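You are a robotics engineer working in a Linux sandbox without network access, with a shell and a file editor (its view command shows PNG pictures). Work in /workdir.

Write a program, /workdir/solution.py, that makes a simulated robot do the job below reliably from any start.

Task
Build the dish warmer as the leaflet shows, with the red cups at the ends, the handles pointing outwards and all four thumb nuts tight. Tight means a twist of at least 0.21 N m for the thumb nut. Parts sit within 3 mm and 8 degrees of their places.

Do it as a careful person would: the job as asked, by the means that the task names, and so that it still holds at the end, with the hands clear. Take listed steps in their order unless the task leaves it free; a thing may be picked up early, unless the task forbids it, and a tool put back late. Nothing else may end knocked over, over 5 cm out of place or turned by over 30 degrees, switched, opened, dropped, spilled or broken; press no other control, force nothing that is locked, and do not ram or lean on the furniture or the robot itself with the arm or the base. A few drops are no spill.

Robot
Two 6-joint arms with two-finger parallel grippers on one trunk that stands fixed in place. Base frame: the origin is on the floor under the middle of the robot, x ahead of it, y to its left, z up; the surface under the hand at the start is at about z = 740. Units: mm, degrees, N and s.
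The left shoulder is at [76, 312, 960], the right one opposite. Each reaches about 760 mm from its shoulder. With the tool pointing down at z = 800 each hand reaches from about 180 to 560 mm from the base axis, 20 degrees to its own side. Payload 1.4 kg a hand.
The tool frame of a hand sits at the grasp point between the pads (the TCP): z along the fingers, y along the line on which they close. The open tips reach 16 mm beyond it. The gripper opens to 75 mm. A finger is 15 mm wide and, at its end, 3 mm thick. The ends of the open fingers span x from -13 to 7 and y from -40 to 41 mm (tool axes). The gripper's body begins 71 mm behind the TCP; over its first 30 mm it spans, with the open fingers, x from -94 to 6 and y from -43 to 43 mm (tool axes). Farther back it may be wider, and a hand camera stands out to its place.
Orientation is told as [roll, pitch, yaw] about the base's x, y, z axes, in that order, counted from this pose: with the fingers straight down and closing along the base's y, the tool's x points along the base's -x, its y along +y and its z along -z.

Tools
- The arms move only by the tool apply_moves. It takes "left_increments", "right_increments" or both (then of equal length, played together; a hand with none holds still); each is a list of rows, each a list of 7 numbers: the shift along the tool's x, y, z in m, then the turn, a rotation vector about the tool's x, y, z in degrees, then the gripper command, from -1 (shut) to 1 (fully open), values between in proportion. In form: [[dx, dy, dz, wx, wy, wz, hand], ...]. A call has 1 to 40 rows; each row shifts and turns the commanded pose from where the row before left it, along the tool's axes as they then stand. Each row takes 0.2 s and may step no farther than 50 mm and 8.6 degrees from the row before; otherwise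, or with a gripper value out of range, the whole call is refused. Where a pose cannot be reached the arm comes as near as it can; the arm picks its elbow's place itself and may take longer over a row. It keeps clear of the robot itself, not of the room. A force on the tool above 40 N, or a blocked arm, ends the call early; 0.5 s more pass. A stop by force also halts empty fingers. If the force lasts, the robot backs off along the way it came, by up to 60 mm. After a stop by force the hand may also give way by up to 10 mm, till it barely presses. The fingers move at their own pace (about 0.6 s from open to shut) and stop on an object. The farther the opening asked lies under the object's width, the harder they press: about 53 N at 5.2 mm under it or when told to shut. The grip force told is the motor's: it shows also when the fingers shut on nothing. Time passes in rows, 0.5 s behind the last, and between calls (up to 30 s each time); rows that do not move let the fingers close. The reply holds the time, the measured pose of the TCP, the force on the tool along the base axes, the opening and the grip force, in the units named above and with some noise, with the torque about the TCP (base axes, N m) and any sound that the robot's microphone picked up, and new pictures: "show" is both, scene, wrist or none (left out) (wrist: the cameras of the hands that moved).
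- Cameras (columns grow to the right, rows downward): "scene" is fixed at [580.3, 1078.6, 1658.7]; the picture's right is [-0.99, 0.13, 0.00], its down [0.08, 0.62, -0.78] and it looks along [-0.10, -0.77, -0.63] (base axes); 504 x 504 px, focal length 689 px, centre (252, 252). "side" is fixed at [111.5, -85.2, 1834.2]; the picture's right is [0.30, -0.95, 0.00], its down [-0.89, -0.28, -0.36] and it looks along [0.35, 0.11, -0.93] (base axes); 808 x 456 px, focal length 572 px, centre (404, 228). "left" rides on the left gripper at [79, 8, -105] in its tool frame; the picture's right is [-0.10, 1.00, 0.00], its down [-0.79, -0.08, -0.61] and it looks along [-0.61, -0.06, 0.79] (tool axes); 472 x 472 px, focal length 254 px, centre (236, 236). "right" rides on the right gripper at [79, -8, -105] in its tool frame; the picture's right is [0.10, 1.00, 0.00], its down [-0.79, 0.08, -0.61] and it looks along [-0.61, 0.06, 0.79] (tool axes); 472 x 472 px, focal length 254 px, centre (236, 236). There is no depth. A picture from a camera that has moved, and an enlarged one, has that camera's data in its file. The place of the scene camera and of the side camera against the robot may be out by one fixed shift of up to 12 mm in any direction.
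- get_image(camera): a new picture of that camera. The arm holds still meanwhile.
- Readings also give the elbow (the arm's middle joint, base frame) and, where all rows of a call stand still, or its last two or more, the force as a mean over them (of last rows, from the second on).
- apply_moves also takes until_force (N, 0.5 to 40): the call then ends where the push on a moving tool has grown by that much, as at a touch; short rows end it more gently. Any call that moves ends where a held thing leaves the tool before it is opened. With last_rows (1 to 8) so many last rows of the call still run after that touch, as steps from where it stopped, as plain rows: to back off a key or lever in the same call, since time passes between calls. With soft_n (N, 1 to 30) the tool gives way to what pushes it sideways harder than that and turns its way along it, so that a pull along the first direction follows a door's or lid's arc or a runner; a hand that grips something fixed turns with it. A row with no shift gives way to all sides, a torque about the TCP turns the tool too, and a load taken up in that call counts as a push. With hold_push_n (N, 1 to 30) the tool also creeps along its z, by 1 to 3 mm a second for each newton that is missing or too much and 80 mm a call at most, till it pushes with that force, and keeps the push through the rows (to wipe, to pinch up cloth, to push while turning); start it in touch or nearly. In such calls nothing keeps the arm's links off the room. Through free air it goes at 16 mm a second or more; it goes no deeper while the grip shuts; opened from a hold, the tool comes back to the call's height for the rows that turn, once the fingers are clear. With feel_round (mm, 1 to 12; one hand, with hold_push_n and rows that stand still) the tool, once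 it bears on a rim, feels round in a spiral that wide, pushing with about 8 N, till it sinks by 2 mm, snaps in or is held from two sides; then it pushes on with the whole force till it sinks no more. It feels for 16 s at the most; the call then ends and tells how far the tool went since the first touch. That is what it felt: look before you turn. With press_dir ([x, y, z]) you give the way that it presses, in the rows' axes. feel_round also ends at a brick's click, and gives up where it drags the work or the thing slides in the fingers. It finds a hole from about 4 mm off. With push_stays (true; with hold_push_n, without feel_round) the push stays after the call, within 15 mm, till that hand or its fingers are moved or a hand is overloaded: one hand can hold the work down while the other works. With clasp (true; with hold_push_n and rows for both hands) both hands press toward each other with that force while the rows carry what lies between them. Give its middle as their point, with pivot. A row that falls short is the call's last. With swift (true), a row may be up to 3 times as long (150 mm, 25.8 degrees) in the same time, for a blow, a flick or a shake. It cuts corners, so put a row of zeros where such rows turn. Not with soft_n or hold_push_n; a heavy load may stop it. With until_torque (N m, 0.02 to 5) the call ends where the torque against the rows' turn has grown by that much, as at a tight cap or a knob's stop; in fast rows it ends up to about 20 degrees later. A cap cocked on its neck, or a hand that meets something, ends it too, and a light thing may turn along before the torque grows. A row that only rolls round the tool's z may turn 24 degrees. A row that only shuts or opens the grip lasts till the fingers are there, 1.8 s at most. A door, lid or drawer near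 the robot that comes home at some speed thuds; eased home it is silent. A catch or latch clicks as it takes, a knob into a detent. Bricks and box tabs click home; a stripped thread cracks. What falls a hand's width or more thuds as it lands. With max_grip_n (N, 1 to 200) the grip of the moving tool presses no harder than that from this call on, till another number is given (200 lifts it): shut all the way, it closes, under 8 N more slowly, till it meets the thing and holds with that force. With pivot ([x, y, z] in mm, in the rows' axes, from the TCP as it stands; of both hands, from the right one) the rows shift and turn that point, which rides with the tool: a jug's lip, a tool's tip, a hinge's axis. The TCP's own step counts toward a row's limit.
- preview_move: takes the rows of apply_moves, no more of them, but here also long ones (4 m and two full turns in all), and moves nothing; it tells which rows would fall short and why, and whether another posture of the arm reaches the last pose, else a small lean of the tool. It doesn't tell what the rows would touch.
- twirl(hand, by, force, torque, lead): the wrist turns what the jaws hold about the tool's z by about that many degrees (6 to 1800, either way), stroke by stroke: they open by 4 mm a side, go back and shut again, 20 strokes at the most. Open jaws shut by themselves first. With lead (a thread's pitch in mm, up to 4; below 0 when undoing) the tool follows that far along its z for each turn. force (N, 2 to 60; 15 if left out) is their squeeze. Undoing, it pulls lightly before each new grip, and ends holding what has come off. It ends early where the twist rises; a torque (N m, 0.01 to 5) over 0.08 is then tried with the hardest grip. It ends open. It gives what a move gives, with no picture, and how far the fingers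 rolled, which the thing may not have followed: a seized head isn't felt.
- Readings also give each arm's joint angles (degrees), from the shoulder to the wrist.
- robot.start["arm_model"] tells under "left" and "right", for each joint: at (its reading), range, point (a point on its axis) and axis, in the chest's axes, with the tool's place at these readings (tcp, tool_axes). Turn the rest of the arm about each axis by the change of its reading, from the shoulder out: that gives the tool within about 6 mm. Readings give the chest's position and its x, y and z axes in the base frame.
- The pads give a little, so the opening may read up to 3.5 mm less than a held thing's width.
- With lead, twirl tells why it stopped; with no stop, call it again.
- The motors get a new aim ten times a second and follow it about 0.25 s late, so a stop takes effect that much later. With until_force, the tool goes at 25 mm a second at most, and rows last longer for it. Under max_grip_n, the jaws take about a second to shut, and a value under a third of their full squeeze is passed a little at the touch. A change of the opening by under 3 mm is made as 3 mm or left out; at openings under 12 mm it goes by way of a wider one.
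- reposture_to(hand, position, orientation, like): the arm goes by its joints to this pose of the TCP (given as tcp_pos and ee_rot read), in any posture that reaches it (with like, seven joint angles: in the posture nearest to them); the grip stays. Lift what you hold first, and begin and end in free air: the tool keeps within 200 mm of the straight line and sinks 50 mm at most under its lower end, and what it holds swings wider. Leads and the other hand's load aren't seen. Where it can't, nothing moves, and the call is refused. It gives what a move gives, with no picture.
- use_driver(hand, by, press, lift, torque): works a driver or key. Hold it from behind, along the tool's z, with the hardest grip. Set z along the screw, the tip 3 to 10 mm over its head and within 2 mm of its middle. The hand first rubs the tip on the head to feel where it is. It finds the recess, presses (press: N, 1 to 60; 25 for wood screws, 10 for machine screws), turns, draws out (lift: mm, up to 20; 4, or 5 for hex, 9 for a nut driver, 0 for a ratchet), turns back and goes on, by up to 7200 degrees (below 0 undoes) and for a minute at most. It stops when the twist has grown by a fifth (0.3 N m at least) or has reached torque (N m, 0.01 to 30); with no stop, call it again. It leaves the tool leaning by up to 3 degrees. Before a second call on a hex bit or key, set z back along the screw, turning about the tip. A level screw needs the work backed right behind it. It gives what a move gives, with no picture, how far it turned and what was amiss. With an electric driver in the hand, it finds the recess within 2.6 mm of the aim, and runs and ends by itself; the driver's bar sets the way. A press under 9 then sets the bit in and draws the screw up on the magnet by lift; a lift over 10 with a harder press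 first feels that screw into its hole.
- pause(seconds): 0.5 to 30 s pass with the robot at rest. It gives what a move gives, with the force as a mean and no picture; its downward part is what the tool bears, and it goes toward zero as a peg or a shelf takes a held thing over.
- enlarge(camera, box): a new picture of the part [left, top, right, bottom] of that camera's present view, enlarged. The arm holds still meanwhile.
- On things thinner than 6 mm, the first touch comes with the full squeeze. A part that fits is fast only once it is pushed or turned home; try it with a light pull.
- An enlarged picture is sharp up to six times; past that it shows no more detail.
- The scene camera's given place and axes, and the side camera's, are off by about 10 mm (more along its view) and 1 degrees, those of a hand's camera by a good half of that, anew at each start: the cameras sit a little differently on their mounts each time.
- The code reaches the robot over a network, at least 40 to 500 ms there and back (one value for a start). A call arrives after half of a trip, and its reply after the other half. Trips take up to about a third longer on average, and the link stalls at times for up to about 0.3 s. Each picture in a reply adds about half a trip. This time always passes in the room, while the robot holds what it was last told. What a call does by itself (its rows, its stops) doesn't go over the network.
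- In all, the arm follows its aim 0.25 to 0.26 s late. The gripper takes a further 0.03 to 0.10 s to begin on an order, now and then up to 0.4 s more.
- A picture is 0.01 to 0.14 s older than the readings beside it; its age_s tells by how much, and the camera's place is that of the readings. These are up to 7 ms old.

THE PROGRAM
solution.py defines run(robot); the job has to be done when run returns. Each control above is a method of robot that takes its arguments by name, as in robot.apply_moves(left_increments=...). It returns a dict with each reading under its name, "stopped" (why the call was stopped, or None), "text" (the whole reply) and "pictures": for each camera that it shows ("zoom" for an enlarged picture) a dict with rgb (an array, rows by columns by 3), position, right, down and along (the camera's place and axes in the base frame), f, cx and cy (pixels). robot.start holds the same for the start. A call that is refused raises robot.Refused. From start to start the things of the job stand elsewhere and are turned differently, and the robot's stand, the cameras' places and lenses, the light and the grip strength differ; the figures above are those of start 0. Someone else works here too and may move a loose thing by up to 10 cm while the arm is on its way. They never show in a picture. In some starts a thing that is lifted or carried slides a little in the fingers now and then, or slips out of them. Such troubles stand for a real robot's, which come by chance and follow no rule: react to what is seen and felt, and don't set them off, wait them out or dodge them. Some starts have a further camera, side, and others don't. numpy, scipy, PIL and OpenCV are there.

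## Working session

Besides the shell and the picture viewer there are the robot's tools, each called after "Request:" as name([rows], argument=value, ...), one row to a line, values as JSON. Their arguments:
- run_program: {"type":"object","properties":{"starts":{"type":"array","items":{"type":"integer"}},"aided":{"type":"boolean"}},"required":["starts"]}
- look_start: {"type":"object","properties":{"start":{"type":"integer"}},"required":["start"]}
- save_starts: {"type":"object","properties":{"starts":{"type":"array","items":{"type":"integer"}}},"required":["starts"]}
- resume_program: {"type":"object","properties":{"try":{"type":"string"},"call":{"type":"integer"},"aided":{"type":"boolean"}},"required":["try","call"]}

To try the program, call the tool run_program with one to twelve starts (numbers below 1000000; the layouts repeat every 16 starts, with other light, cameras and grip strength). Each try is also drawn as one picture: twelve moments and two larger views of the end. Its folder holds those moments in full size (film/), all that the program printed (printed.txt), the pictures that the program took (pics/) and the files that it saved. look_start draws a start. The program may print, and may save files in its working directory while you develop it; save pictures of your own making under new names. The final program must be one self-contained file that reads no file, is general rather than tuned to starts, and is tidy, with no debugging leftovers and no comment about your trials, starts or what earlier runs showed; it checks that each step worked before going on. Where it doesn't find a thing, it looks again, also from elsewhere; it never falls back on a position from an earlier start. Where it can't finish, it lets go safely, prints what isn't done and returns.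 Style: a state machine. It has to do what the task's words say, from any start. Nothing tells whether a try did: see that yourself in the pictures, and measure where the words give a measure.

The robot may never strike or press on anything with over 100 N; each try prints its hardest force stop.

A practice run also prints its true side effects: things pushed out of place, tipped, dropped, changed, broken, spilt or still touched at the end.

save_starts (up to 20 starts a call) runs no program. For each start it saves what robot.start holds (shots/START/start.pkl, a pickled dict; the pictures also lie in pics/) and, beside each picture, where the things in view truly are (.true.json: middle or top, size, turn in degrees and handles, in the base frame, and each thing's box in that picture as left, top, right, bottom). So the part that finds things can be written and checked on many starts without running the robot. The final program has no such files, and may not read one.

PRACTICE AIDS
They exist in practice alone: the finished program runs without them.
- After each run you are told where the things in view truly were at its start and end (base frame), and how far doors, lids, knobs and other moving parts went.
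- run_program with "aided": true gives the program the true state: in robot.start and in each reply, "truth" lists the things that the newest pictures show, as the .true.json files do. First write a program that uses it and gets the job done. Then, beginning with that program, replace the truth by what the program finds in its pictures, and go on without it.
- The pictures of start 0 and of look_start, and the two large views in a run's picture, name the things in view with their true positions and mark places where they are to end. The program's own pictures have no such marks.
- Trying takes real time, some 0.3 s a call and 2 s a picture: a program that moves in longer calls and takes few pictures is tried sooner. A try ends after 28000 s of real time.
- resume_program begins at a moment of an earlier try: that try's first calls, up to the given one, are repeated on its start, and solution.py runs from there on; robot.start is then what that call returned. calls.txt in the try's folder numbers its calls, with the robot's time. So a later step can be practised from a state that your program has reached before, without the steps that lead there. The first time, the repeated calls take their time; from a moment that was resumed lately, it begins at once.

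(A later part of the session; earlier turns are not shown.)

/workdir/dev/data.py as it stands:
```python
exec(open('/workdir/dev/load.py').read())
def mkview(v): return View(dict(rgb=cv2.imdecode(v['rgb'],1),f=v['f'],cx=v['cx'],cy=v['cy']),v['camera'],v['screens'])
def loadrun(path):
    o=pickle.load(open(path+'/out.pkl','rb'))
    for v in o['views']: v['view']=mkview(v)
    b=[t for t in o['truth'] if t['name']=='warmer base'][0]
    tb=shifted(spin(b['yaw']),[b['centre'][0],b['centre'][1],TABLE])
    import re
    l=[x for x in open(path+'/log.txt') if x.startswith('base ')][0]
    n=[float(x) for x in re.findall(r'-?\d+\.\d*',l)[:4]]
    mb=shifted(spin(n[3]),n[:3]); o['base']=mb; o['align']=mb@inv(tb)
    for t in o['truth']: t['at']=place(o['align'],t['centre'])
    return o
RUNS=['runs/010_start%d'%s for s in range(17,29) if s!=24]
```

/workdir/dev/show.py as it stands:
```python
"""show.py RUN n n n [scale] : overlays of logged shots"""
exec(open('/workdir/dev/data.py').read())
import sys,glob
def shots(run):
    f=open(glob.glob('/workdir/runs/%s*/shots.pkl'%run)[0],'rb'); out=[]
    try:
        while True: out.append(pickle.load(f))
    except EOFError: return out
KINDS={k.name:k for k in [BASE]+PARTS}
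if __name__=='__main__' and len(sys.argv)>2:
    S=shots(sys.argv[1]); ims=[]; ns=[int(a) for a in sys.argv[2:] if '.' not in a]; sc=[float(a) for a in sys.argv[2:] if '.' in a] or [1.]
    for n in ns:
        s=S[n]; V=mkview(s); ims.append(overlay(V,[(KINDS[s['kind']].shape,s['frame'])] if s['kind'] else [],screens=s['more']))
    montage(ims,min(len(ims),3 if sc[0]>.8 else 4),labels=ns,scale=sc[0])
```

View /tmp/v.png

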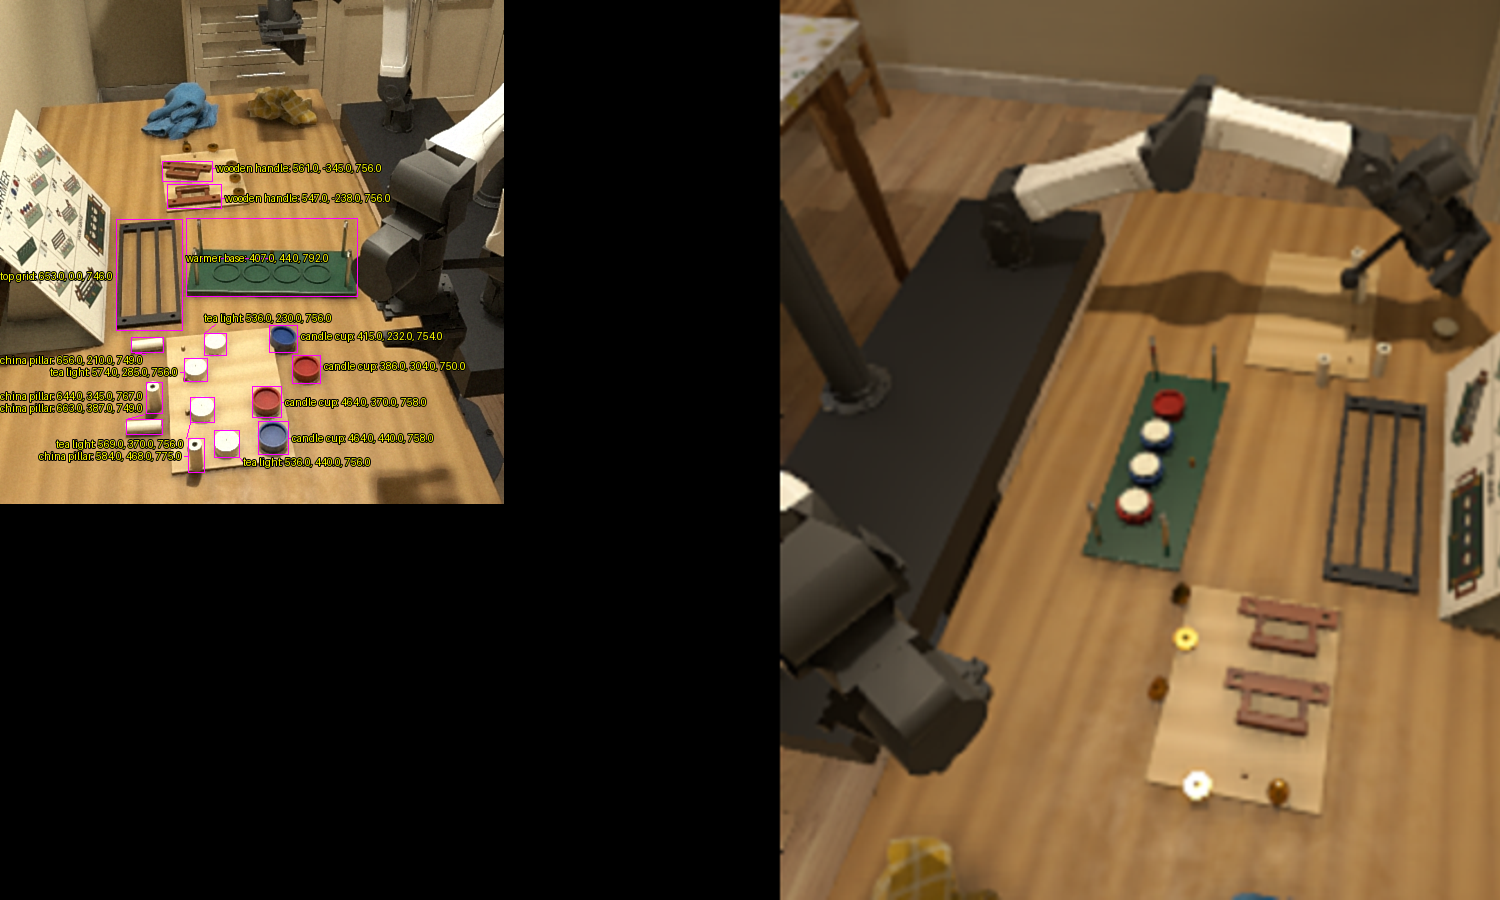

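```bash
cd /workdir; python3 dev/show.py 037_start76 2 3 8 14 15 20 21 17 0.79
```

```text
(no output)
```

View /tmp/v.png

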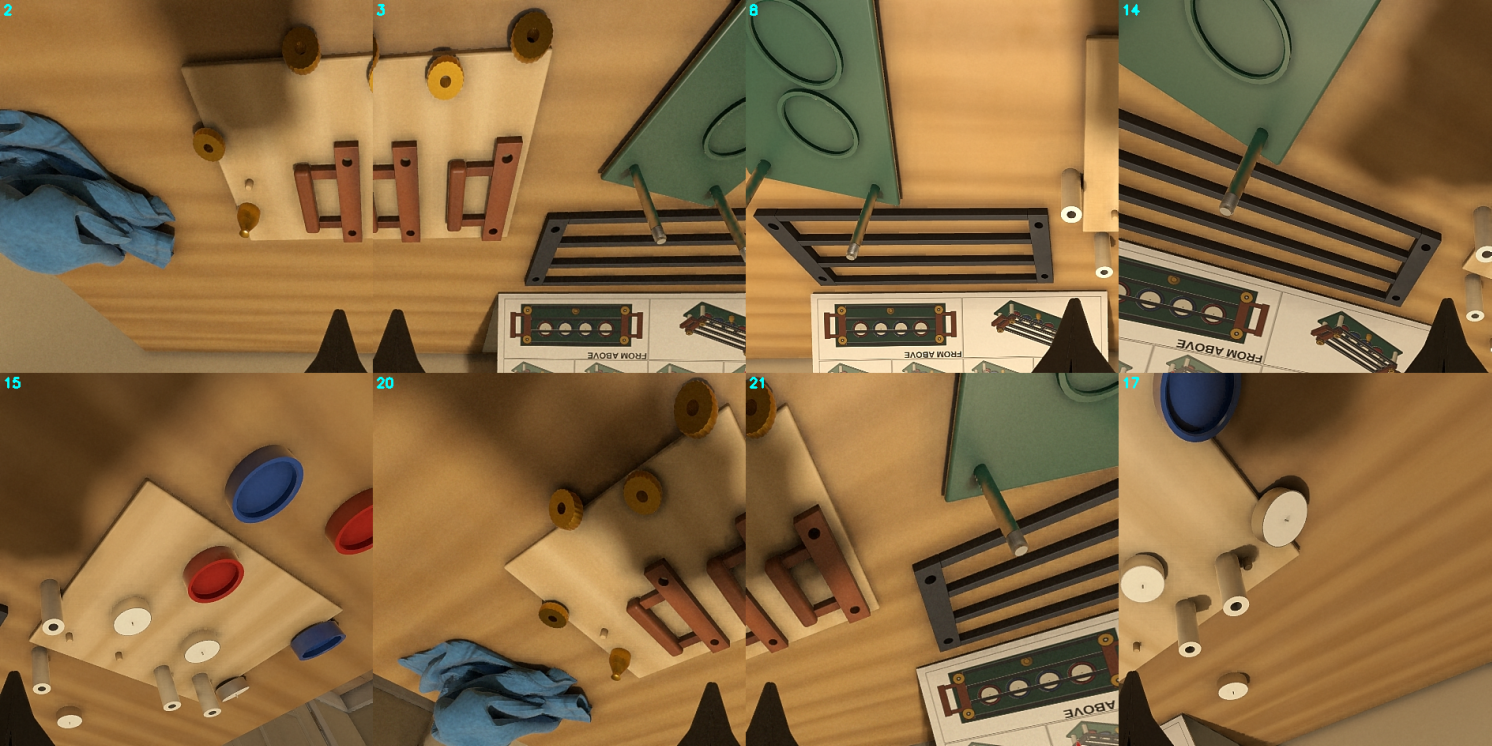

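```bash
cd /workdir; wc -l dev/src/*; cat dev/src/70_job.py
```

```text
   104 dev/src/10_math.py
   176 dev/src/20_shape.py
   123 dev/src/25_parts.py
    37 dev/src/27_hand.py
   215 dev/src/30_view.py
   117 dev/src/33_kinds.py
   177 dev/src/35_find.py
   287 dev/src/40_arm.py
    56 dev/src/45_calib.py
    56 dev/src/50_move.py
   294 dev/src/60_plan.py
   718 dev/src/70_job.py
  2360 total


# ---------------------------------------------------------------- the job

class State(Enum):
    CALIBRATE = auto()
    SURVEY = auto()
    SEARCH = auto()
    CHOOSE = auto()
    SHIFT = auto()
    PICK = auto()
    LIFT_GRID = auto()
    SET_DOWN = auto()
    FIT = auto()
    TIGHTEN = auto()
    CHECK = auto()
    RECOVER = auto()
    GIVE_UP = auto()
    DONE = auto()


# Poses of the left hand as x, y, height, yaw and forward tilt; the right hand mirrors them.
PARK = (260, 430, 250, 10, 0)
LOOKOUTS = [(340, 170, 290, -40, 12), (300, 120, 280, -75, 0), (380, 280, 280, 0, 15)]
SURVEYS = [(400, 240, 270, 8, 24), (390, 440, 250, -12, 16), (300, 330, 270, 0, -3),
           (440, 150, 230, 35, 20), (440, 500, 220, -40, 20), (290, 130, 260, -25, 0),
           (270, 450, 250, 15, -10), (480, 330, 200, 0, 20)]
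TILES = ((0, 0, 256, 256), (216, 0, 472, 256))

LEVELS = (0.0, PLATE, 35.0, 80.0)    # heights at which a thing may have come to rest
PATIENCE = 8                         # setbacks that are borne for one part
ELBOW_ROOM = 20.0                    # what the base wants round it where it is worked on
SURE = 0.63                          # the merit from which a find is believed

PECKS = [(9, 0), (12, 2.5), (14, 3), (16, 3.5), (12, 4.5), (18, 3), (20, 4), (14, 5), (20, 4)]

STROKES = 16     # more than a nut needs
TIGHT = 0.48     # N m as the wrist reads it, with its own friction

ROUGH = spread(5, 3, 3, 3)         # between what was seen from afar and what is seen close by
MOVED = spread(25, 5, 8, 25)
NUDGED = spread(3, 0.5, 0.2, 1.5)
PUSHED = spread(14, 1, 0.3, 5)
CREEP = spread(0.4, 0.4, 0.15, 0.15)
SLIP = spread(0.15, 0.15, 0.5, 0.5)
SLID = spread(4, 4, 8, 8)


def over(arm, x, y, height, yaw, tilt):
    return pose([x, y * arm.side, TABLE + height], rot(yaw * arm.side * Z) @ rot(-tilt * Y) @ DOWN)


def levelled(thing):
    """The pose of a thing with a slight lean, which only the errors of sight give it, taken out."""
    axis = thing.frame[:3, 2]
    for wanted in (Z, -Z, unit(axis * [1, 1, 0])):
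        if angle(axis, wanted) < (6 if thing.kind.round else 2.5):
            return pose(thing.frame[:3, 3], rot(swing(axis, wanted)) @ thing.frame[:3, :3])
    return thing.frame


class Job:
    def __init__(self, robot):
        self.rig = Rig(robot)
        self.arms = list(self.rig.arms.values())
        self.base, self.loose = None, []
        self.todo, self.filled = seats(), []
        self.bases = {}    # the base as each hand's camera sees it from where it is
        self.plan = None
        self.fitter = None  # the arm that has let go of the last part
        self.lost = None   # a thing that has to be looked for, where it was last known to be
        self.origin = None  # where the thing in both hands was taken from
        self.setbacks = self.relays = 0    # how often the next part has failed, and been set down
        self.onward = State.CALIBRATE      # where to go on after a setback
        self.troubles = Setback, robot.Refused, ArithmeticError, ValueError, cv2.error

    # ---- what stands where

    def seated(self, base=None):
        return [Thing(seat.kind, (base or self.base).frame @ seat.frame) for seat in self.filled]

    def solids(self, without=None):
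        things = [thing for thing in [self.base, *self.loose] if thing and thing is not without]
        riders = self.seated() if without is not self.base else []
        return np.concatenate([solids_of(things + riders), WALLS])

    def screens(self, without=None):
        return solids_of(thing for thing in [self.base, *self.seated(), *self.loose]
                         if thing is not without and thing.kind not in BOARDS)

    def over_base(self, thing, margin=15):
        return (abs(place(inv(self.base.frame), thing.frame[:3, 3])[:2]) - (165, 65) < margin).all()

    def settle(self, thing):
        """Sets a thing that was seen a little over or under its support down on it."""
        thing.frame = levelled(thing)
        boards = solids_of(other for other in self.loose if other.kind in BOARDS and other is not thing)
        flat = min(angle(thing.frame[:3, 2], Z) % 90, -angle(thing.frame[:3, 2], Z) % 90) < 0.1
        middle = np.r_[thing.skin.mean(0)[:2], TABLE + 4][None]
        floor = TABLE + (8 if flat and clearance(middle, 0, boards, 1, -np.inf)[0] < 0 else 0)
        height = thing.skin[:, 2].min() - floor
        if -12 < height < 5:
            thing.frame = shifted(thing.frame, -height * Z)

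    # ---- going places

    def go(self, arm, joints):
        self.rig.follow({arm: free_path(arm, joints, self.solids())})

    def park(self, arm):
        joints = arm.joints_for(over(arm, *PARK))
        if abs(joints - arm.joints).max() > 8:
            self.go(arm, joints)

    def travel(self, arm, tool):
        for other in self.arms:
            if other is not arm:
                self.park(other)
        self.go(arm, arm.joints_for(tool))

    # ---- calibration

    def calibrate(self):
        calibration = Calibration(self.arms)
        for arm in self.arms:
            self.rig.anchor(arm)
            self.go(arm, arm.joints_for(over(arm, *PARK)))
            for opening in (49, 30):
                self.rig.jaws({arm: opening})
                view = self.rig.look(arm, box=(116, 170, 356, 410))
                view.camera, view.screens = arm.given_mount, NOTHING
                fitted = best_fit(view, finger_outline(arm.opening), np.eye(4), spread(7, 7, 0.6, 0.6), searches=4)
                log('fingers', fitted.support, fitted.frame[:3, 3])  #dev
                if fitted.support > 0.6:
                    calibration.add_fingers(arm, fitted)
            arm.jaws = 0
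        calibration.solve()
        for arm in self.arms:
            self.find_base(arm, calibration)
            postures = viewpoints(arm, self.base.frame[:3, 3], (260, 400), (45, 85), 170)
            for joints in varied(postures, 7, [arm.joints]):
                self.go(arm, joints)
                self.sight_base(arm, self.rig.look(arm, self.base.skin, 10), calibration)
            if len(calibration.sightings[arm]) < 5:
                raise Setback("the base could not be made out")
        log('base', self.base.frame[:3, 3], heading(self.base.frame), 'rms', float(np.sqrt(np.mean(calibration.residuals(np.concatenate([arm.errors for arm in self.arms] + calibration.places)) ** 2))), *[arm.errors for arm in self.arms])  #dev
        self.onward = State.SURVEY
        return State.SURVEY

    def find_base(self, arm, calibration):
        for lookout in LOOKOUTS:
            self.travel(arm, over(arm, *lookout))
            view = self.rig.look(arm)
            guesses = scan(view, BASE)[:4]
            guesses += [guess @ pose((0, 24, 0)) @ spin(180) for guess in guesses[:2]]
            fits = [best_fit(view, BASE.shape, guess, spread(10, 12, 3, 3)) for guess in guesses]
            fitted = max(fits, key=lambda fitted: fitted.merit, default=None)
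            log('find base', [(round(f.support, 2), round(f.seen, 2)) for f in fits], fitted and shot(view, BASE, fitted.frame))  #dev
            if fitted and fitted.support > 0.6 and fitted.seen > 0.5:
                if not calibration.places:
                    calibration.add_place(fitted.frame)
                calibration.add_sighting(arm, view, fitted)
                self.base = Thing(BASE, calibration.solve(), SLACK)
                return
        raise Setback("the base was not found")

    def sight_base(self, arm, view, calibration):
        for size in (1, 2, 3):
            doubt = about(view.eye, self.base.frame, spread(5, 5, 1.2, 1.2) * size ** 2)
            fitted = best_fit(view, BASE.shape, self.base.frame, doubt, searches=3)
            log('  sight', size, 'sup %.2f seen %.2f' % (fitted.support, fitted.seen), gap(self.base.frame, fitted.frame))  #dev
            if fitted.support > 0.62:
                calibration.add_sighting(arm, view, fitted)
                self.base.frame = calibration.solve()
                return

    # ---- finding the parts

    def missing(self, kind):
        """How many things of a kind are neither seated nor surely known to lie somewhere."""
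        return kind.count - sum(seat.kind is kind for seat in self.filled) - sum(
            thing.kind is kind and thing.merit > SURE for thing in self.loose)

    def survey(self):
        views = []
        for round_, lookouts in enumerate((SURVEYS[:3], SURVEYS[3:6], SURVEYS[6:])):
            for arm in self.arms[::1 if round_ % 2 else -1]:
                arm.jaws = 0
                for lookout in lookouts:
                    self.travel(arm, over(arm, *lookout))
                    views += [self.rig.look(arm, box=box) for box in TILES]
                    shot(views[-2], tag='survey'); shot(views[-1], tag='survey')  #dev
            kinds = [kind for kind in PARTS + BOARDS if self.missing(kind)]
            self.loose = [thing for thing in self.loose if thing.kind not in kinds or thing.merit > SURE]
            found = identify(views, kinds, [self.base, *self.seated(), *self.loose])
            self.loose += found
            for thing in sorted(found, key=lambda thing: thing.kind not in BOARDS):
                self.settle(thing)
                log('  found', thing.kind.name, thing.merit, thing.frame[:3, 3].round(), 'tilt %.0f head %.0f' % (angle(thing.frame[:3, 2], Z), heading(thing.frame)))  #dev
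            if not any(self.missing(kind) for kind in PARTS):
                break
        self.onward = State.CHOOSE
        return State.CHOOSE

    def search(self):
        """Looks for a lost thing round the place where it was last known to be."""
        lost = self.lost
        self.lose(lost)
        self.lost = None
        spot, views = np.r_[lost.frame[:2, 3], TABLE + 15], []
        arm = self.arms[0 if spot[1] > 0 else 1]
        arm.jaws = 0
        kind, size = lost.kind, np.ptp(lost.kind.shape.skin) / 2
        levels = LEVELS if lost is not self.base and self.over_base(lost, 100) else LEVELS[:1]
        if lost is self.base:
            kind = replace(BASE, shape=BASE.shape.carrying(self.seated(Thing(BASE, np.eye(4)))))
        postures = viewpoints(arm, spot, (240 + size / 2, 400), (42, 85), 150)
        for joints in varied(postures, 4, [arm.joints]):
            self.travel(arm, arm.tool_at(joints))
            views.append(self.rig.look(arm, spot[None], 120 + size))
            shot(views[-1], tag='search')  #dev
            known = self.loose if lost is self.base else [self.base, *self.seated(), *self.loose]
            found = self.in_seat(views, kind) or identify(views, [kind], known, levels)
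            log('  searched', lost.kind.name, [(round(t.merit, 2), t.frame[:3, 3].round(), round(angle(t.frame[:3, 2], Z))) for t in found])  #dev
            if len(views) > 1 and found and found[0].merit > SURE:
                self.settle(found[0])
                if lost is self.base:
                    self.base = replace(found[0], kind=BASE)
                else:
                    self.loose.append(found[0])
                return State.CHOOSE
        return State.SURVEY

    def in_seat(self, views, kind):
        """The part for the next seat, as a list of one, if the views show it to be there after all."""
        seat = self.todo[0]
        if kind is not seat.kind:
            return []
        part = Thing(kind, shifted(self.base.frame @ seat.frame, seat.thread * Z), spread(2, 3, 3, 1))
        part.weigh(views, self.screens())
        log('  in seat', part.merit, seat.holds(part, self.base), gap(kind.nearest(self.base.frame @ seat.frame, part.frame), part.frame))  #dev
        return [part] if part.merit > SURE and seat.holds(part, self.base) else []

    # ---- what to do next

    def choose(self):
        if not self.todo:
            for arm in self.arms:
                self.park(arm)
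            return State.DONE
        if len(self.filled) >= DEV.get('stop', 99): return State.DONE  #dev
        if self.lost:
            return State.SEARCH
        for arm in self.holders():
            self.plan = plan_down(arm, self.solids())
            return State.SET_DOWN
        x, y = self.base.frame[:2, 3]
        if not (310 < x < 390 and abs(y) < 60 and abs(abs(heading(self.base.frame)) - 90) < 15):
            return State.SHIFT
        seat = self.todo[0]
        things = [thing for thing in self.loose if thing.kind is seat.kind]
        if not things:
            self.lost = Thing(seat.kind, self.base.frame @ seat.frame)
            raise Setback(f"no {seat.kind.name} is in sight")
        for thing in things:
            if seat.holds(thing, self.base):
                return State.TIGHTEN if seat.thread else self.next_seat(thing)
        if seat.kind is GRID:
            return State.LIFT_GRID
        things = [thing for thing in things if self.over_base(thing)] or things
        detour = 0.15 * (1 + self.relays)
        return self.start(plan_part(self.arms, things, seat, self.base, self.solids, detour))

    def start(self, plan):
        log('  plan', plan.thing.kind.name, plan.arm.hand, plan.risk, 'direct' if plan.rest is None else 'relay', plan.thing.frame[:3, 3].round(), 'lean %.0f/%.0f' % (angle(plan.pick[:3, 2], -Z), angle(plan.put[:3, 2], -Z)), 'put', plan.put[:3, 3].round())  #dev
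        if not np.isfinite(plan.risk):
            self.lose(plan.thing)
            raise Setback(f"the {plan.thing.kind.name} cannot be reached")
        self.plan = plan
        return State.PICK

    def next_seat(self, part):
        self.loose.remove(part)
        self.filled.append(self.todo.pop(0))
        self.setbacks = self.relays = 0
        for arm in self.arms:
            arm.mishaps = []
        return State.CHOOSE

    def lose(self, thing):
        self.lost = thing
        if thing in self.loose:
            self.loose.remove(thing)

    # ---- taking things

    def inspect(self, arm, thing, tool):
        """The thing as the hand's camera sees it, from where it waits to go down to the tool pose."""
        seen = replace(thing, doubt=ROUGH * (0.3 if thing.kind.weight else 1))
        view = self.rig.look(arm, thing.skin if thing.kind.round else tool[None, :3, 3],
                             30 if thing.kind.round else 130)
        found = seen.track(view, self.screens(thing), CREEP, MOVED, least=0.6)
        seen.frame = levelled(seen)
        if not (found and close(tool, seen.frame @ inv(thing.frame) @ tool, 14, 12)):
            self.lose(thing)
            raise Setback(f"the {thing.kind.name} is not where it was")
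        return seen

    def take(self, thing, tools, width):
        """Brings the open hands down round a thing and shuts them on it."""
< truncated lines 325-434 >
                 for turn in (-90, 90) for x in range(330, 371, 10) for y in range(-40, 41, 10)]
        parts = [thing for thing in self.loose if thing.kind in PARTS and not thing.kind.weight]
        rooms = np.array([[clearance(part.skin, 0, BASE.shape.solids_at(frame), 30, -np.inf).min()
                           for part in parts] for frame, _ in goals])
        best = (np.maximum(ELBOW_ROOM - rooms, 0).sum(1) / 20 + [cost for _, cost in goals]).argmin()
        if rooms[best].min(initial=np.inf) < ELBOW_ROOM - 5:
            part = parts[rooms[best].argmin()]
            taken = hull(corners((260, -210, TABLE), (430, 210, TABLE + PLATE)))
            return self.start(plan_aside(self.arms, part, self.solids(part), taken[None]))
        self.haul(self.base, goals)
        return State.CHOOSE

    def lift_grid(self):
        seat, grid = self.todo[0], next(thing for thing in self.loose if thing.kind is GRID)
        goal = GRID.nearest(self.base.frame @ seat.frame, grid.frame)
        hover = shifted(goal, (seat.entry + 25) * Z)
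        route = between(shifted(grid.frame, 30 * Z), hover, 6)
        route[1:, 2, 3] = np.minimum(route[0, 2, 3] + 45 * np.arange(1, 6), hover[2, 3])
        risk, grasps = plan_hold(self.arms, grid, np.concatenate([route, goal[None]]), self.solids(grid))
        log('  grid risk', risk)  #dev
        if risk > 2 * TOO_RISKY:
            self.haul(grid, [(shifted(spin(90), [x, y, TABLE + 6]), abs(x - 520) / 400 + abs(y) / 300)
                             for x in range(470, 581, 10) for y in range(-200, 201, 10)])
            return State.CHOOSE
        self.take(grid, {arm: grid.frame @ grasp for arm, grasp in grasps.items()}, GRID.sites[0].width)
        motions = route @ inv(grid.frame)
        self.rig.glide({arm: motions @ arm.tool for arm in self.arms}, 20, free=False)
        return State.FIT

    # ---- fitting a part into its seat

    def see_base(self, arm, view, drift=CREEP):
        base = self.bases[arm]
        others = [thing for thing in self.loose if thing.kind not in BOARDS]
        screens = solids_of(self.seated(base) + others + ([arm.load] if arm.load else []))
        if not (base.track(view, screens, drift, NUDGED, least=0.55)
                or base.track(self.rig.look(arm), screens, drift, PUSHED)):
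            self.lost = self.base
            raise Setback("the base is not where it was")

    def aim(self, arm, spot=ORIGIN):
        """The tool's pose that holds the part this far from its seat, in the base's axes."""
        seat = self.todo[0]
        goal = self.bases[arm].frame @ shifted(seat.frame, spot)
        return seat.kind.nearest(goal, arm.load.frame) @ inv(arm.load.frame) @ arm.tool

    def offset(self, arm):
        """From its seat to the underside of the part where the hand holds it, in the base's axes."""
        middle = arm.tool if arm.load.kind is GRID else arm.load.frame
        point = np.r_[middle[:2, 3], arm.load.skin[:, 2].min()]
        return (point - place(self.aim(arm) @ inv(arm.tool), point)) @ self.bases[arm].frame[:3, :3]

    def lowest(self, arm):
        """How close over its seat the hand can take the part without touching anything itself."""
        base, heights = self.bases[arm], np.arange(self.todo[0].entry + 4, -1, -1)
        room = hand_clearance(shifted(self.aim(arm), np.outer(heights, Z)), arm.opening,
                              solids_of([base] + self.seated(base)), 1)
        return heights[np.minimum.accumulate(room) > -0.5].min(initial=heights[0] + 1)

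    def measure(self, arm, margin=None):
        """Finds both the held part and the base in one picture."""
        spots = np.array([arm.tool[:3, 3], np.r_[arm.tool[:2, 3], TABLE]])
        view = self.rig.look(arm, spots, margin or (38 if arm.load.kind.round else 75))
        self.see_load(arm, view)
        self.see_base(arm, view)
        log('    offset', self.offset(arm), 'tilt', float(angle(arm.load.frame[:3, 2], self.bases[arm].frame[:3, 2])))  #dev

    def lower(self, spots, trims, pace, free=False):
        """Takes the part through these places, which are given from its seat."""
        self.rig.glide({arm: [self.aim(arm, spot + trim) for spot in spots]
                        for arm, trim in trims.items()}, pace, free)

    def peck(self, trims, depth, stir):
        """Sets the part onto what takes it, presses on, and stirs it round by so many mm."""
        entry = self.todo[0].entry
        circles = list(np.tile(disc(stir, entry - depth, 8), (2, 1))) if stir else []
        self.lower([(entry + 4) * Z, (entry + 1) * Z, (entry - depth) * Z, *circles, (entry - depth) * Z], trims, 3)
        for arm in trims:
            self.measure(arm)

    def trim(self, arm, trim):
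        """A better trim for a part that is stuck: the touch tells its true height, and so its distance."""
        offset = self.offset(arm)
        sight = unit(arm.tool[:3, :3] @ (12 * Z - arm.mount[:3, 3])) @ self.bases[arm].frame[:3, :3]
        error = np.clip(offset[2], self.todo[0].entry - 2, self.todo[0].entry) - offset[2]
        offset += 0.7 * sight * np.clip(error / min(sight[2], -0.4), -6, 6)
        log('    stuck', offset, 'trim', trim)  #dev
        return np.clip(trim - 0.7 * offset * [1, 1, 0], -5, 5)

    def enter(self, trims, lowest):
        """Pecks again and again, ever more firmly, till the part is in."""
        seat = self.todo[0]
        inside = max(seat.entry - 4, (seat.entry + lowest) / 2)
        for depth, stir in PECKS:
            self.peck(trims, depth, stir)
            stuck = [arm for arm in trims if self.offset(arm)[2] > inside]
            if not stuck:
                return
            trims.update({arm: self.trim(arm, trims[arm]) for arm in stuck})
        raise Setback(f"the {seat.kind.name} does not go into its seat")

    def fit_part(self):
        seat, arms = self.todo[0], self.holders()
        if len(arms) == 1:
            self.travel(arms[0], shifted(self.plan.put, (seat.entry - seat.drop + 25) * Z))
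        for arm in arms:
            self.bases[arm] = replace(self.base, doubt=spread(3, 2, 0.6, 0.8))
            self.measure(arm, 200)
        lowest = max(seat.drop, *(self.lowest(arm) for arm in arms))
        log('    lowest', lowest)  #dev
        if lowest > max(seat.entry / 2, min(seat.entry + 2, 10), seat.drop):
            raise Setback(f"the {seat.kind.name} lies badly in the hand")
        trims = dict.fromkeys(arms, ORIGIN)
        for height in (7, 5, 5):
            self.lower([(seat.entry + height) * Z], trims, 8, free=True)
            for arm in arms:
                self.measure(arm)
            if max(np.linalg.norm(self.offset(arm)[:2]) for arm in arms) < 2.5:
                break
        self.enter(trims, lowest)
        if seat.entry - 9 > lowest:
            self.lower([lowest * Z], trims, 9)
            log('    down', *[self.offset(arm) for arm in arms])  #dev
        self.fitter = arms[0]
        self.let_go(max(seat.entry, 20) + 20)
        return State.CHECK

    def check(self):
        seat, arm = self.todo[0], self.fitter
        base = self.bases[arm]
        part = Thing(seat.kind, shifted(base.frame @ seat.frame, seat.thread * Z), spread(2, 3, 4, 1))
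        view = self.rig.look(arm, part.skin, 35)
        self.loose.append(part)
        self.see_base(arm, view, CREEP * 4)
        self.base.frame = levelled(base)
        self.settle(self.base)
        part.frame = shifted(base.frame @ seat.frame, seat.thread * Z)
        found = part.track(view, solids_of([base] + self.seated(base)), CREEP, SLID)
        part.move(self.base.frame @ inv(base.frame))
        log('  checked', seat.kind.name, found, gap(seat.kind.nearest(self.base.frame @ seat.frame, part.frame), part.frame))  #dev
        if not (found and seat.holds(part, self.base)):
            self.lose(part)
            raise Setback(f"the {seat.kind.name} does not sit right")
        return State.CHOOSE

    # ---- tightening a nut

    def stroke(self, arm, nut, most, pace, **options):
        """Turns the hand on about a nut, pressing lightly."""
        arc = arc_over(arm, nut, press=3)
        arc = arc[arc[:, 5] > arm.joints[5] + 1][:most]
        if len(arc):
            self.rig.follow({arm: arc[::-pace][::-1]}, free=False, swift=pace > 7, **options)

    def wind_back(self, arm, nut):
        """Brings the open fingers round the nut, with the wrist wound back."""
        arc = arc_over(arm, nut.frame[:3, 3])
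        self.rig.jaws({arm: 46}, relax=True)
        self.rig.follow({arm: arc[:np.searchsorted(arc[:, 5], arm.joints[5]) + 1:20][::-1]}, swift=True)
        self.see_nut(arm, nut)
        tool = arm.tool_at(arc_over(arm, nut.frame[:3, 3])[0])
        if not (close(arm.tool, tool, 3, 5) or self.rig.home_in({arm: tool})):
            raise Setback("the fingers do not get round the thumb nut")

    def see_nut(self, arm, nut):
        view = self.rig.look(arm, nut.skin, 25)
        if not nut.track(view, NOTHING, spread(0.7, 1.5, 0.5, 0.1), spread(4, 3, 2, 0.1)):
            self.lose(nut)
            raise Setback("the thumb nut is not on its rod")

    def grip_nut(self, arm, squeeze):
        self.rig.jaws({arm: 0}, squeeze=squeeze)
        if abs(arm.opening - NUT.sites[0].width) > 3.5:
            raise Setback("the fingers have missed the thumb nut")

    def spin_on(self, arm, nut):
        """One quick stroke, with a grip that slips before it strains anything; says if the nut resists."""
        self.grip_nut(arm, 40)
        try:
            self.stroke(arm, nut.frame[:3, 3], 360, 12, until_torque=0.2)
        except Stopped:
            self.rig.jaws({arm: 46}, relax=True)
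            self.rig.anchor(arm)
            return True
        return arm.twist > TIGHT / 2

    def wrench(self, arm, nut):
        """Twists a nut by steps too short to overstrain it; says whether it has got tight."""
        self.grip_nut(arm, 200)
        for step in [3] * 5 + [4] * 6:
            before = arm.joints[5]  #dev
            self.stroke(arm, nut.frame[:3, 3], step, step)
            log('    wrench moved %.1f' % (arm.joints[5] - before), 'twist', arm.twist, 'w', arm.opening, self.rig.last[arm.hand + '_grip_force'])  #dev
            if arm.twist > TIGHT:
                return True
        return False

    def tighten(self):
        seat = self.todo[0]
        nut = next(thing for thing in self.loose if thing.kind is NUT and seat.holds(thing, self.base))
        arm, level = self.arms[0 if nut.frame[1, 3] > 0 else 1], place(self.base.frame, seat.frame[:3, 3])[2]
        arm.jaws = 46
        self.travel(arm, shifted(arm.tool_at(arc_over(arm, nut.frame[:3, 3])[0]), 30 * Z))
        nut.doubt = ROUGH
        self.see_nut(arm, nut)
        self.rig.glide({arm: [arm.tool_at(arc_over(arm, nut.frame[:3, 3])[0])]}, 8)
        resists, heights = False, [np.inf] * 2
        for _ in range(STROKES):
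            self.wind_back(arm, nut)
            heights.append(nut.frame[2, 3] - level)
            log('    nut height', heights[-1], 'in tool', place(inv(arm.tool), nut.frame[:3, 3]))  #dev
            down = heights[-1] < 2.5 and (resists or heights[-3] - heights[-1] < 0.5)
            if down and self.wrench(arm, nut):
                self.rig.jaws({arm: 46}, relax=True)
                self.rig.glide({arm: [shifted(arm.tool, 40 * Z)]})
                return self.next_seat(nut)
            resists = self.spin_on(arm, nut)
            log('    stroked', arm.joints[5], arm.twist, arm.opening, resists)  #dev
        raise Setback("the thumb nut does not get tight")

    # ---- when something goes wrong

    def put_back(self):
        """Puts the grid down where it came from, or the base where it is."""
        thing = self.holders()[0].load
        goal = self.origin
        if thing.kind is BASE:
            goal = shifted(spin(heading(thing.frame)), np.r_[thing.frame[:2, 3], TABLE])
        route = between(thing.frame, goal, 6)
        route[:, 2, 3] = TABLE + ROD_TOP + 25 if self.over_base(thing) else thing.frame[2, 3]
        route[-1, 2, 3] = min(route[-1, 2, 3], TABLE + 60)
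        self.carry(np.concatenate([route if thing.kind is GRID else route[:0], shifted(goal[None], -3 * Z)]))
        self.let_go(60)
        self.lost = self.base if thing.kind is BASE else Thing(GRID, goal)

    def free(self, arm):
        """Takes a hand up and away from whatever it touches."""
        if arm.load:
            self.lift(arm, free=False)
        elif arm.tool[2, 3] < TABLE + 150:
            self.rig.jaws({arm: max(arm.jaws, min(arm.opening + LOOSE, 75))}, relax=True)
            self.rig.glide({arm: [shifted(arm.tool, 25 * Z), shifted(backed_off(arm.tool), 15 * Z)]}, free=False)
        self.rig.anchor(arm)

    def recover(self):
        for arm in self.arms:
            if self.plan and self.plan.arm is arm:
                arm.mishaps += [self.plan.pick, self.plan.put]
            if arm.load and arm.opening < 4:
                self.lost = self.base if arm.load.kind is BASE else arm.load
                arm.load, arm.burden = None, 0.0
        self.plan = None
        if any(arm.load.kind.weight for arm in self.holders()):
            self.put_back()
        for arm in self.arms:
            self.free(arm)
        return self.onward

    def give_up(self):
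        """Sets down what the hands hold and takes them out of the way, as far as that works."""
        with suppress(*self.troubles):
            self.recover()
        for arm in self.arms:
            with suppress(*self.troubles):
                if arm.load:
                    self.plan = plan_down(arm, self.solids())
                    self.set_down()
            with suppress(*self.troubles):
                if arm.load:
                    self.let_go(45)
                self.park(arm)
        return State.DONE


def run(robot):
    job, state = Job(robot), State.CALIBRATE  #final
    job, state = resumed(robot)  #dev
    steps = {
        State.CALIBRATE: job.calibrate, State.SURVEY: job.survey, State.SEARCH: job.search,
        State.CHOOSE: job.choose,
        State.SHIFT: job.shift, State.PICK: job.pick, State.LIFT_GRID: job.lift_grid,
        State.SET_DOWN: job.set_down, State.FIT: job.fit_part, State.TIGHTEN: job.tighten,
        State.CHECK: job.check, State.RECOVER: job.recover, State.GIVE_UP: job.give_up,
    }
    while state is not State.DONE:
        checkpoint(job, state)  #dev
        try:
            state = steps[state]()
        except job.troubles as setback:
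            log('SETBACK', setback)  #dev
            job.setbacks += 1
            state = State.RECOVER if job.setbacks <= PATIENCE else State.GIVE_UP
        except Exception:  #dev
            import traceback; log('CRASH', traceback.format_exc()); return  #dev
    if job.todo:
        print("Not done:", ", ".join(seat.kind.name for seat in job.todo))
    else:
        print("The dish warmer is built, and its four nuts are tight.")
```

```bash
cd /workdir; sed -n 255,372p dev/src/70_job.py
```

```text
            self.plan = plan_down(arm, self.solids())
            return State.SET_DOWN
        x, y = self.base.frame[:2, 3]
        if not (310 < x < 390 and abs(y) < 60 and abs(abs(heading(self.base.frame)) - 90) < 15):
            return State.SHIFT
        seat = self.todo[0]
        things = [thing for thing in self.loose if thing.kind is seat.kind]
        if not things:
            self.lost = Thing(seat.kind, self.base.frame @ seat.frame)
            raise Setback(f"no {seat.kind.name} is in sight")
        for thing in things:
            if seat.holds(thing, self.base):
                return State.TIGHTEN if seat.thread else self.next_seat(thing)
        if seat.kind is GRID:
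            return State.LIFT_GRID
        things = [thing for thing in things if self.over_base(thing)] or things
        detour = 0.15 * (1 + self.relays)
        return self.start(plan_part(self.arms, things, seat, self.base, self.solids, detour))

    def start(self, plan):
        log('  plan', plan.thing.kind.name, plan.arm.hand, plan.risk, 'direct' if plan.rest is None else 'relay', plan.thing.frame[:3, 3].round(), 'lean %.0f/%.0f' % (angle(plan.pick[:3, 2], -Z), angle(plan.put[:3, 2], -Z)), 'put', plan.put[:3, 3].round())  #dev
        if not np.isfinite(plan.risk):
            self.lose(plan.thing)
            raise Setback(f"the {plan.thing.kind.name} cannot be reached")
        self.plan = plan
        return State.PICK

    def next_seat(self, part):
        self.loose.remove(part)
        self.filled.append(self.todo.pop(0))
        self.setbacks = self.relays = 0
        for arm in self.arms:
            arm.mishaps = []
        return State.CHOOSE

    def lose(self, thing):
        self.lost = thing
        if thing in self.loose:
            self.loose.remove(thing)

    # ---- taking things

    def inspect(self, arm, thing, tool):
        """The thing as the hand's camera sees it, from where it waits to go down to the tool pose."""
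        seen = replace(thing, doubt=ROUGH * (0.3 if thing.kind.weight else 1))
        view = self.rig.look(arm, thing.skin if thing.kind.round else tool[None, :3, 3],
                             30 if thing.kind.round else 130)
        found = seen.track(view, self.screens(thing), CREEP, MOVED, least=0.6)
        seen.frame = levelled(seen)
        if not (found and close(tool, seen.frame @ inv(thing.frame) @ tool, 14, 12)):
            self.lose(thing)
            raise Setback(f"the {thing.kind.name} is not where it was")
        return seen

    def take(self, thing, tools, width):
        """Brings the open hands down round a thing and shuts them on it."""
        grasps = {arm: inv(thing.frame) @ tool for arm, tool in tools.items()}
        for second, (arm, tool) in enumerate(tools.items()):
            arm.jaws = min(width + SPARE, 75)
            if second:
                self.go(arm, arm.joints_for(backed_off(tool)))
            else:
                self.travel(arm, backed_off(tool))
        seen = {arm: self.inspect(arm, thing, tool) for arm, tool in tools.items()}
        tools = {arm: seen[arm].frame @ grasps[arm] for arm in tools}
        self.rig.glide({arm: shifted(tool, np.outer([22, 10], Z)) for arm, tool in tools.items()})
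        self.lost = thing
        if not self.rig.home_in(tools):
            raise Setback(f"the fingers do not get down round the {thing.kind.name}")
        self.rig.jaws(dict.fromkeys(tools, 0))
        log('    gripped', [arm.opening for arm in tools], width)  #dev
        if any(not -5 < arm.opening - width < 3 for arm in tools):
            raise Setback(f"the fingers have missed the {thing.kind.name}")
        for arm in tools:
            arm.load = replace(seen[arm], doubt=spread(2, 1.5, *[3 if len(tools) == 1 else 1] * 2))
            arm.burden = thing.kind.weight / len(tools)
        self.lost, self.origin = None, thing.frame
        if thing in self.loose:
            self.loose.remove(thing)

    def holders(self):
        return [arm for arm in self.arms if arm.load]

    def carry(self, route, pace=14.0, free=False):
        """Takes the held thing through these poses."""
        self.rig.glide({arm: route @ inv(arm.load.frame) @ arm.tool for arm in self.holders()}, pace, free)

    def let_go(self, rise):
        """Opens the hands that hold something and takes them up and away."""
        arms = self.holders()
        for arm in arms:
            arm.load, arm.burden = None, 0.0
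        self.rig.jaws({arm: min(arm.opening + LOOSE + 2, 75) for arm in arms}, relax=True)
        self.rig.glide({arm: [shifted(arm.tool, 10 * Z), shifted(arm.tool, rise * Z)] for arm in arms})

    def lift(self, arm, free=True):
        """Draws what the hand holds straight up, off any peg or rod that it may be on."""
        rise = 22.0
        rods = place(self.base.frame, RODS + np.clip(arm.load.frame[2, 3] - TABLE, 0, ROD_TOP) * Z)
        if clearance(rods, 0, arm.load.solids, 1, -np.inf).min() < 0:
            rise = max(rise, TABLE + ROD_TOP + 10 - arm.load.skin[:, 2].min())
        way = [shifted(arm.tool, rise * Z), shifted(backed_off(arm.tool), (rise - 22) * Z)]
        self.rig.glide({arm: way}, free=free)

    def see_load(self, arm, view=None):
        view = view or self.rig.look(arm, arm.load.skin, 12)
        if not arm.load.track(view, self.screens(), SLIP, SLID):
            raise Setback(f"the {arm.load.kind.name} cannot be made out in the hand")
        log('    in hand', *(lambda g: (g[:3, 3], g[:3, 2]))(inv(arm.tool) @ arm.load.frame))  #dev

    def pick(self):
        plan = self.plan
        self.take(plan.thing, {plan.arm: plan.pick}, plan.width)
        self.lift(plan.arm)
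        self.see_load(plan.arm)
        return State.FIT if plan.rest is None else State.SET_DOWN

    def set_down(self):
```

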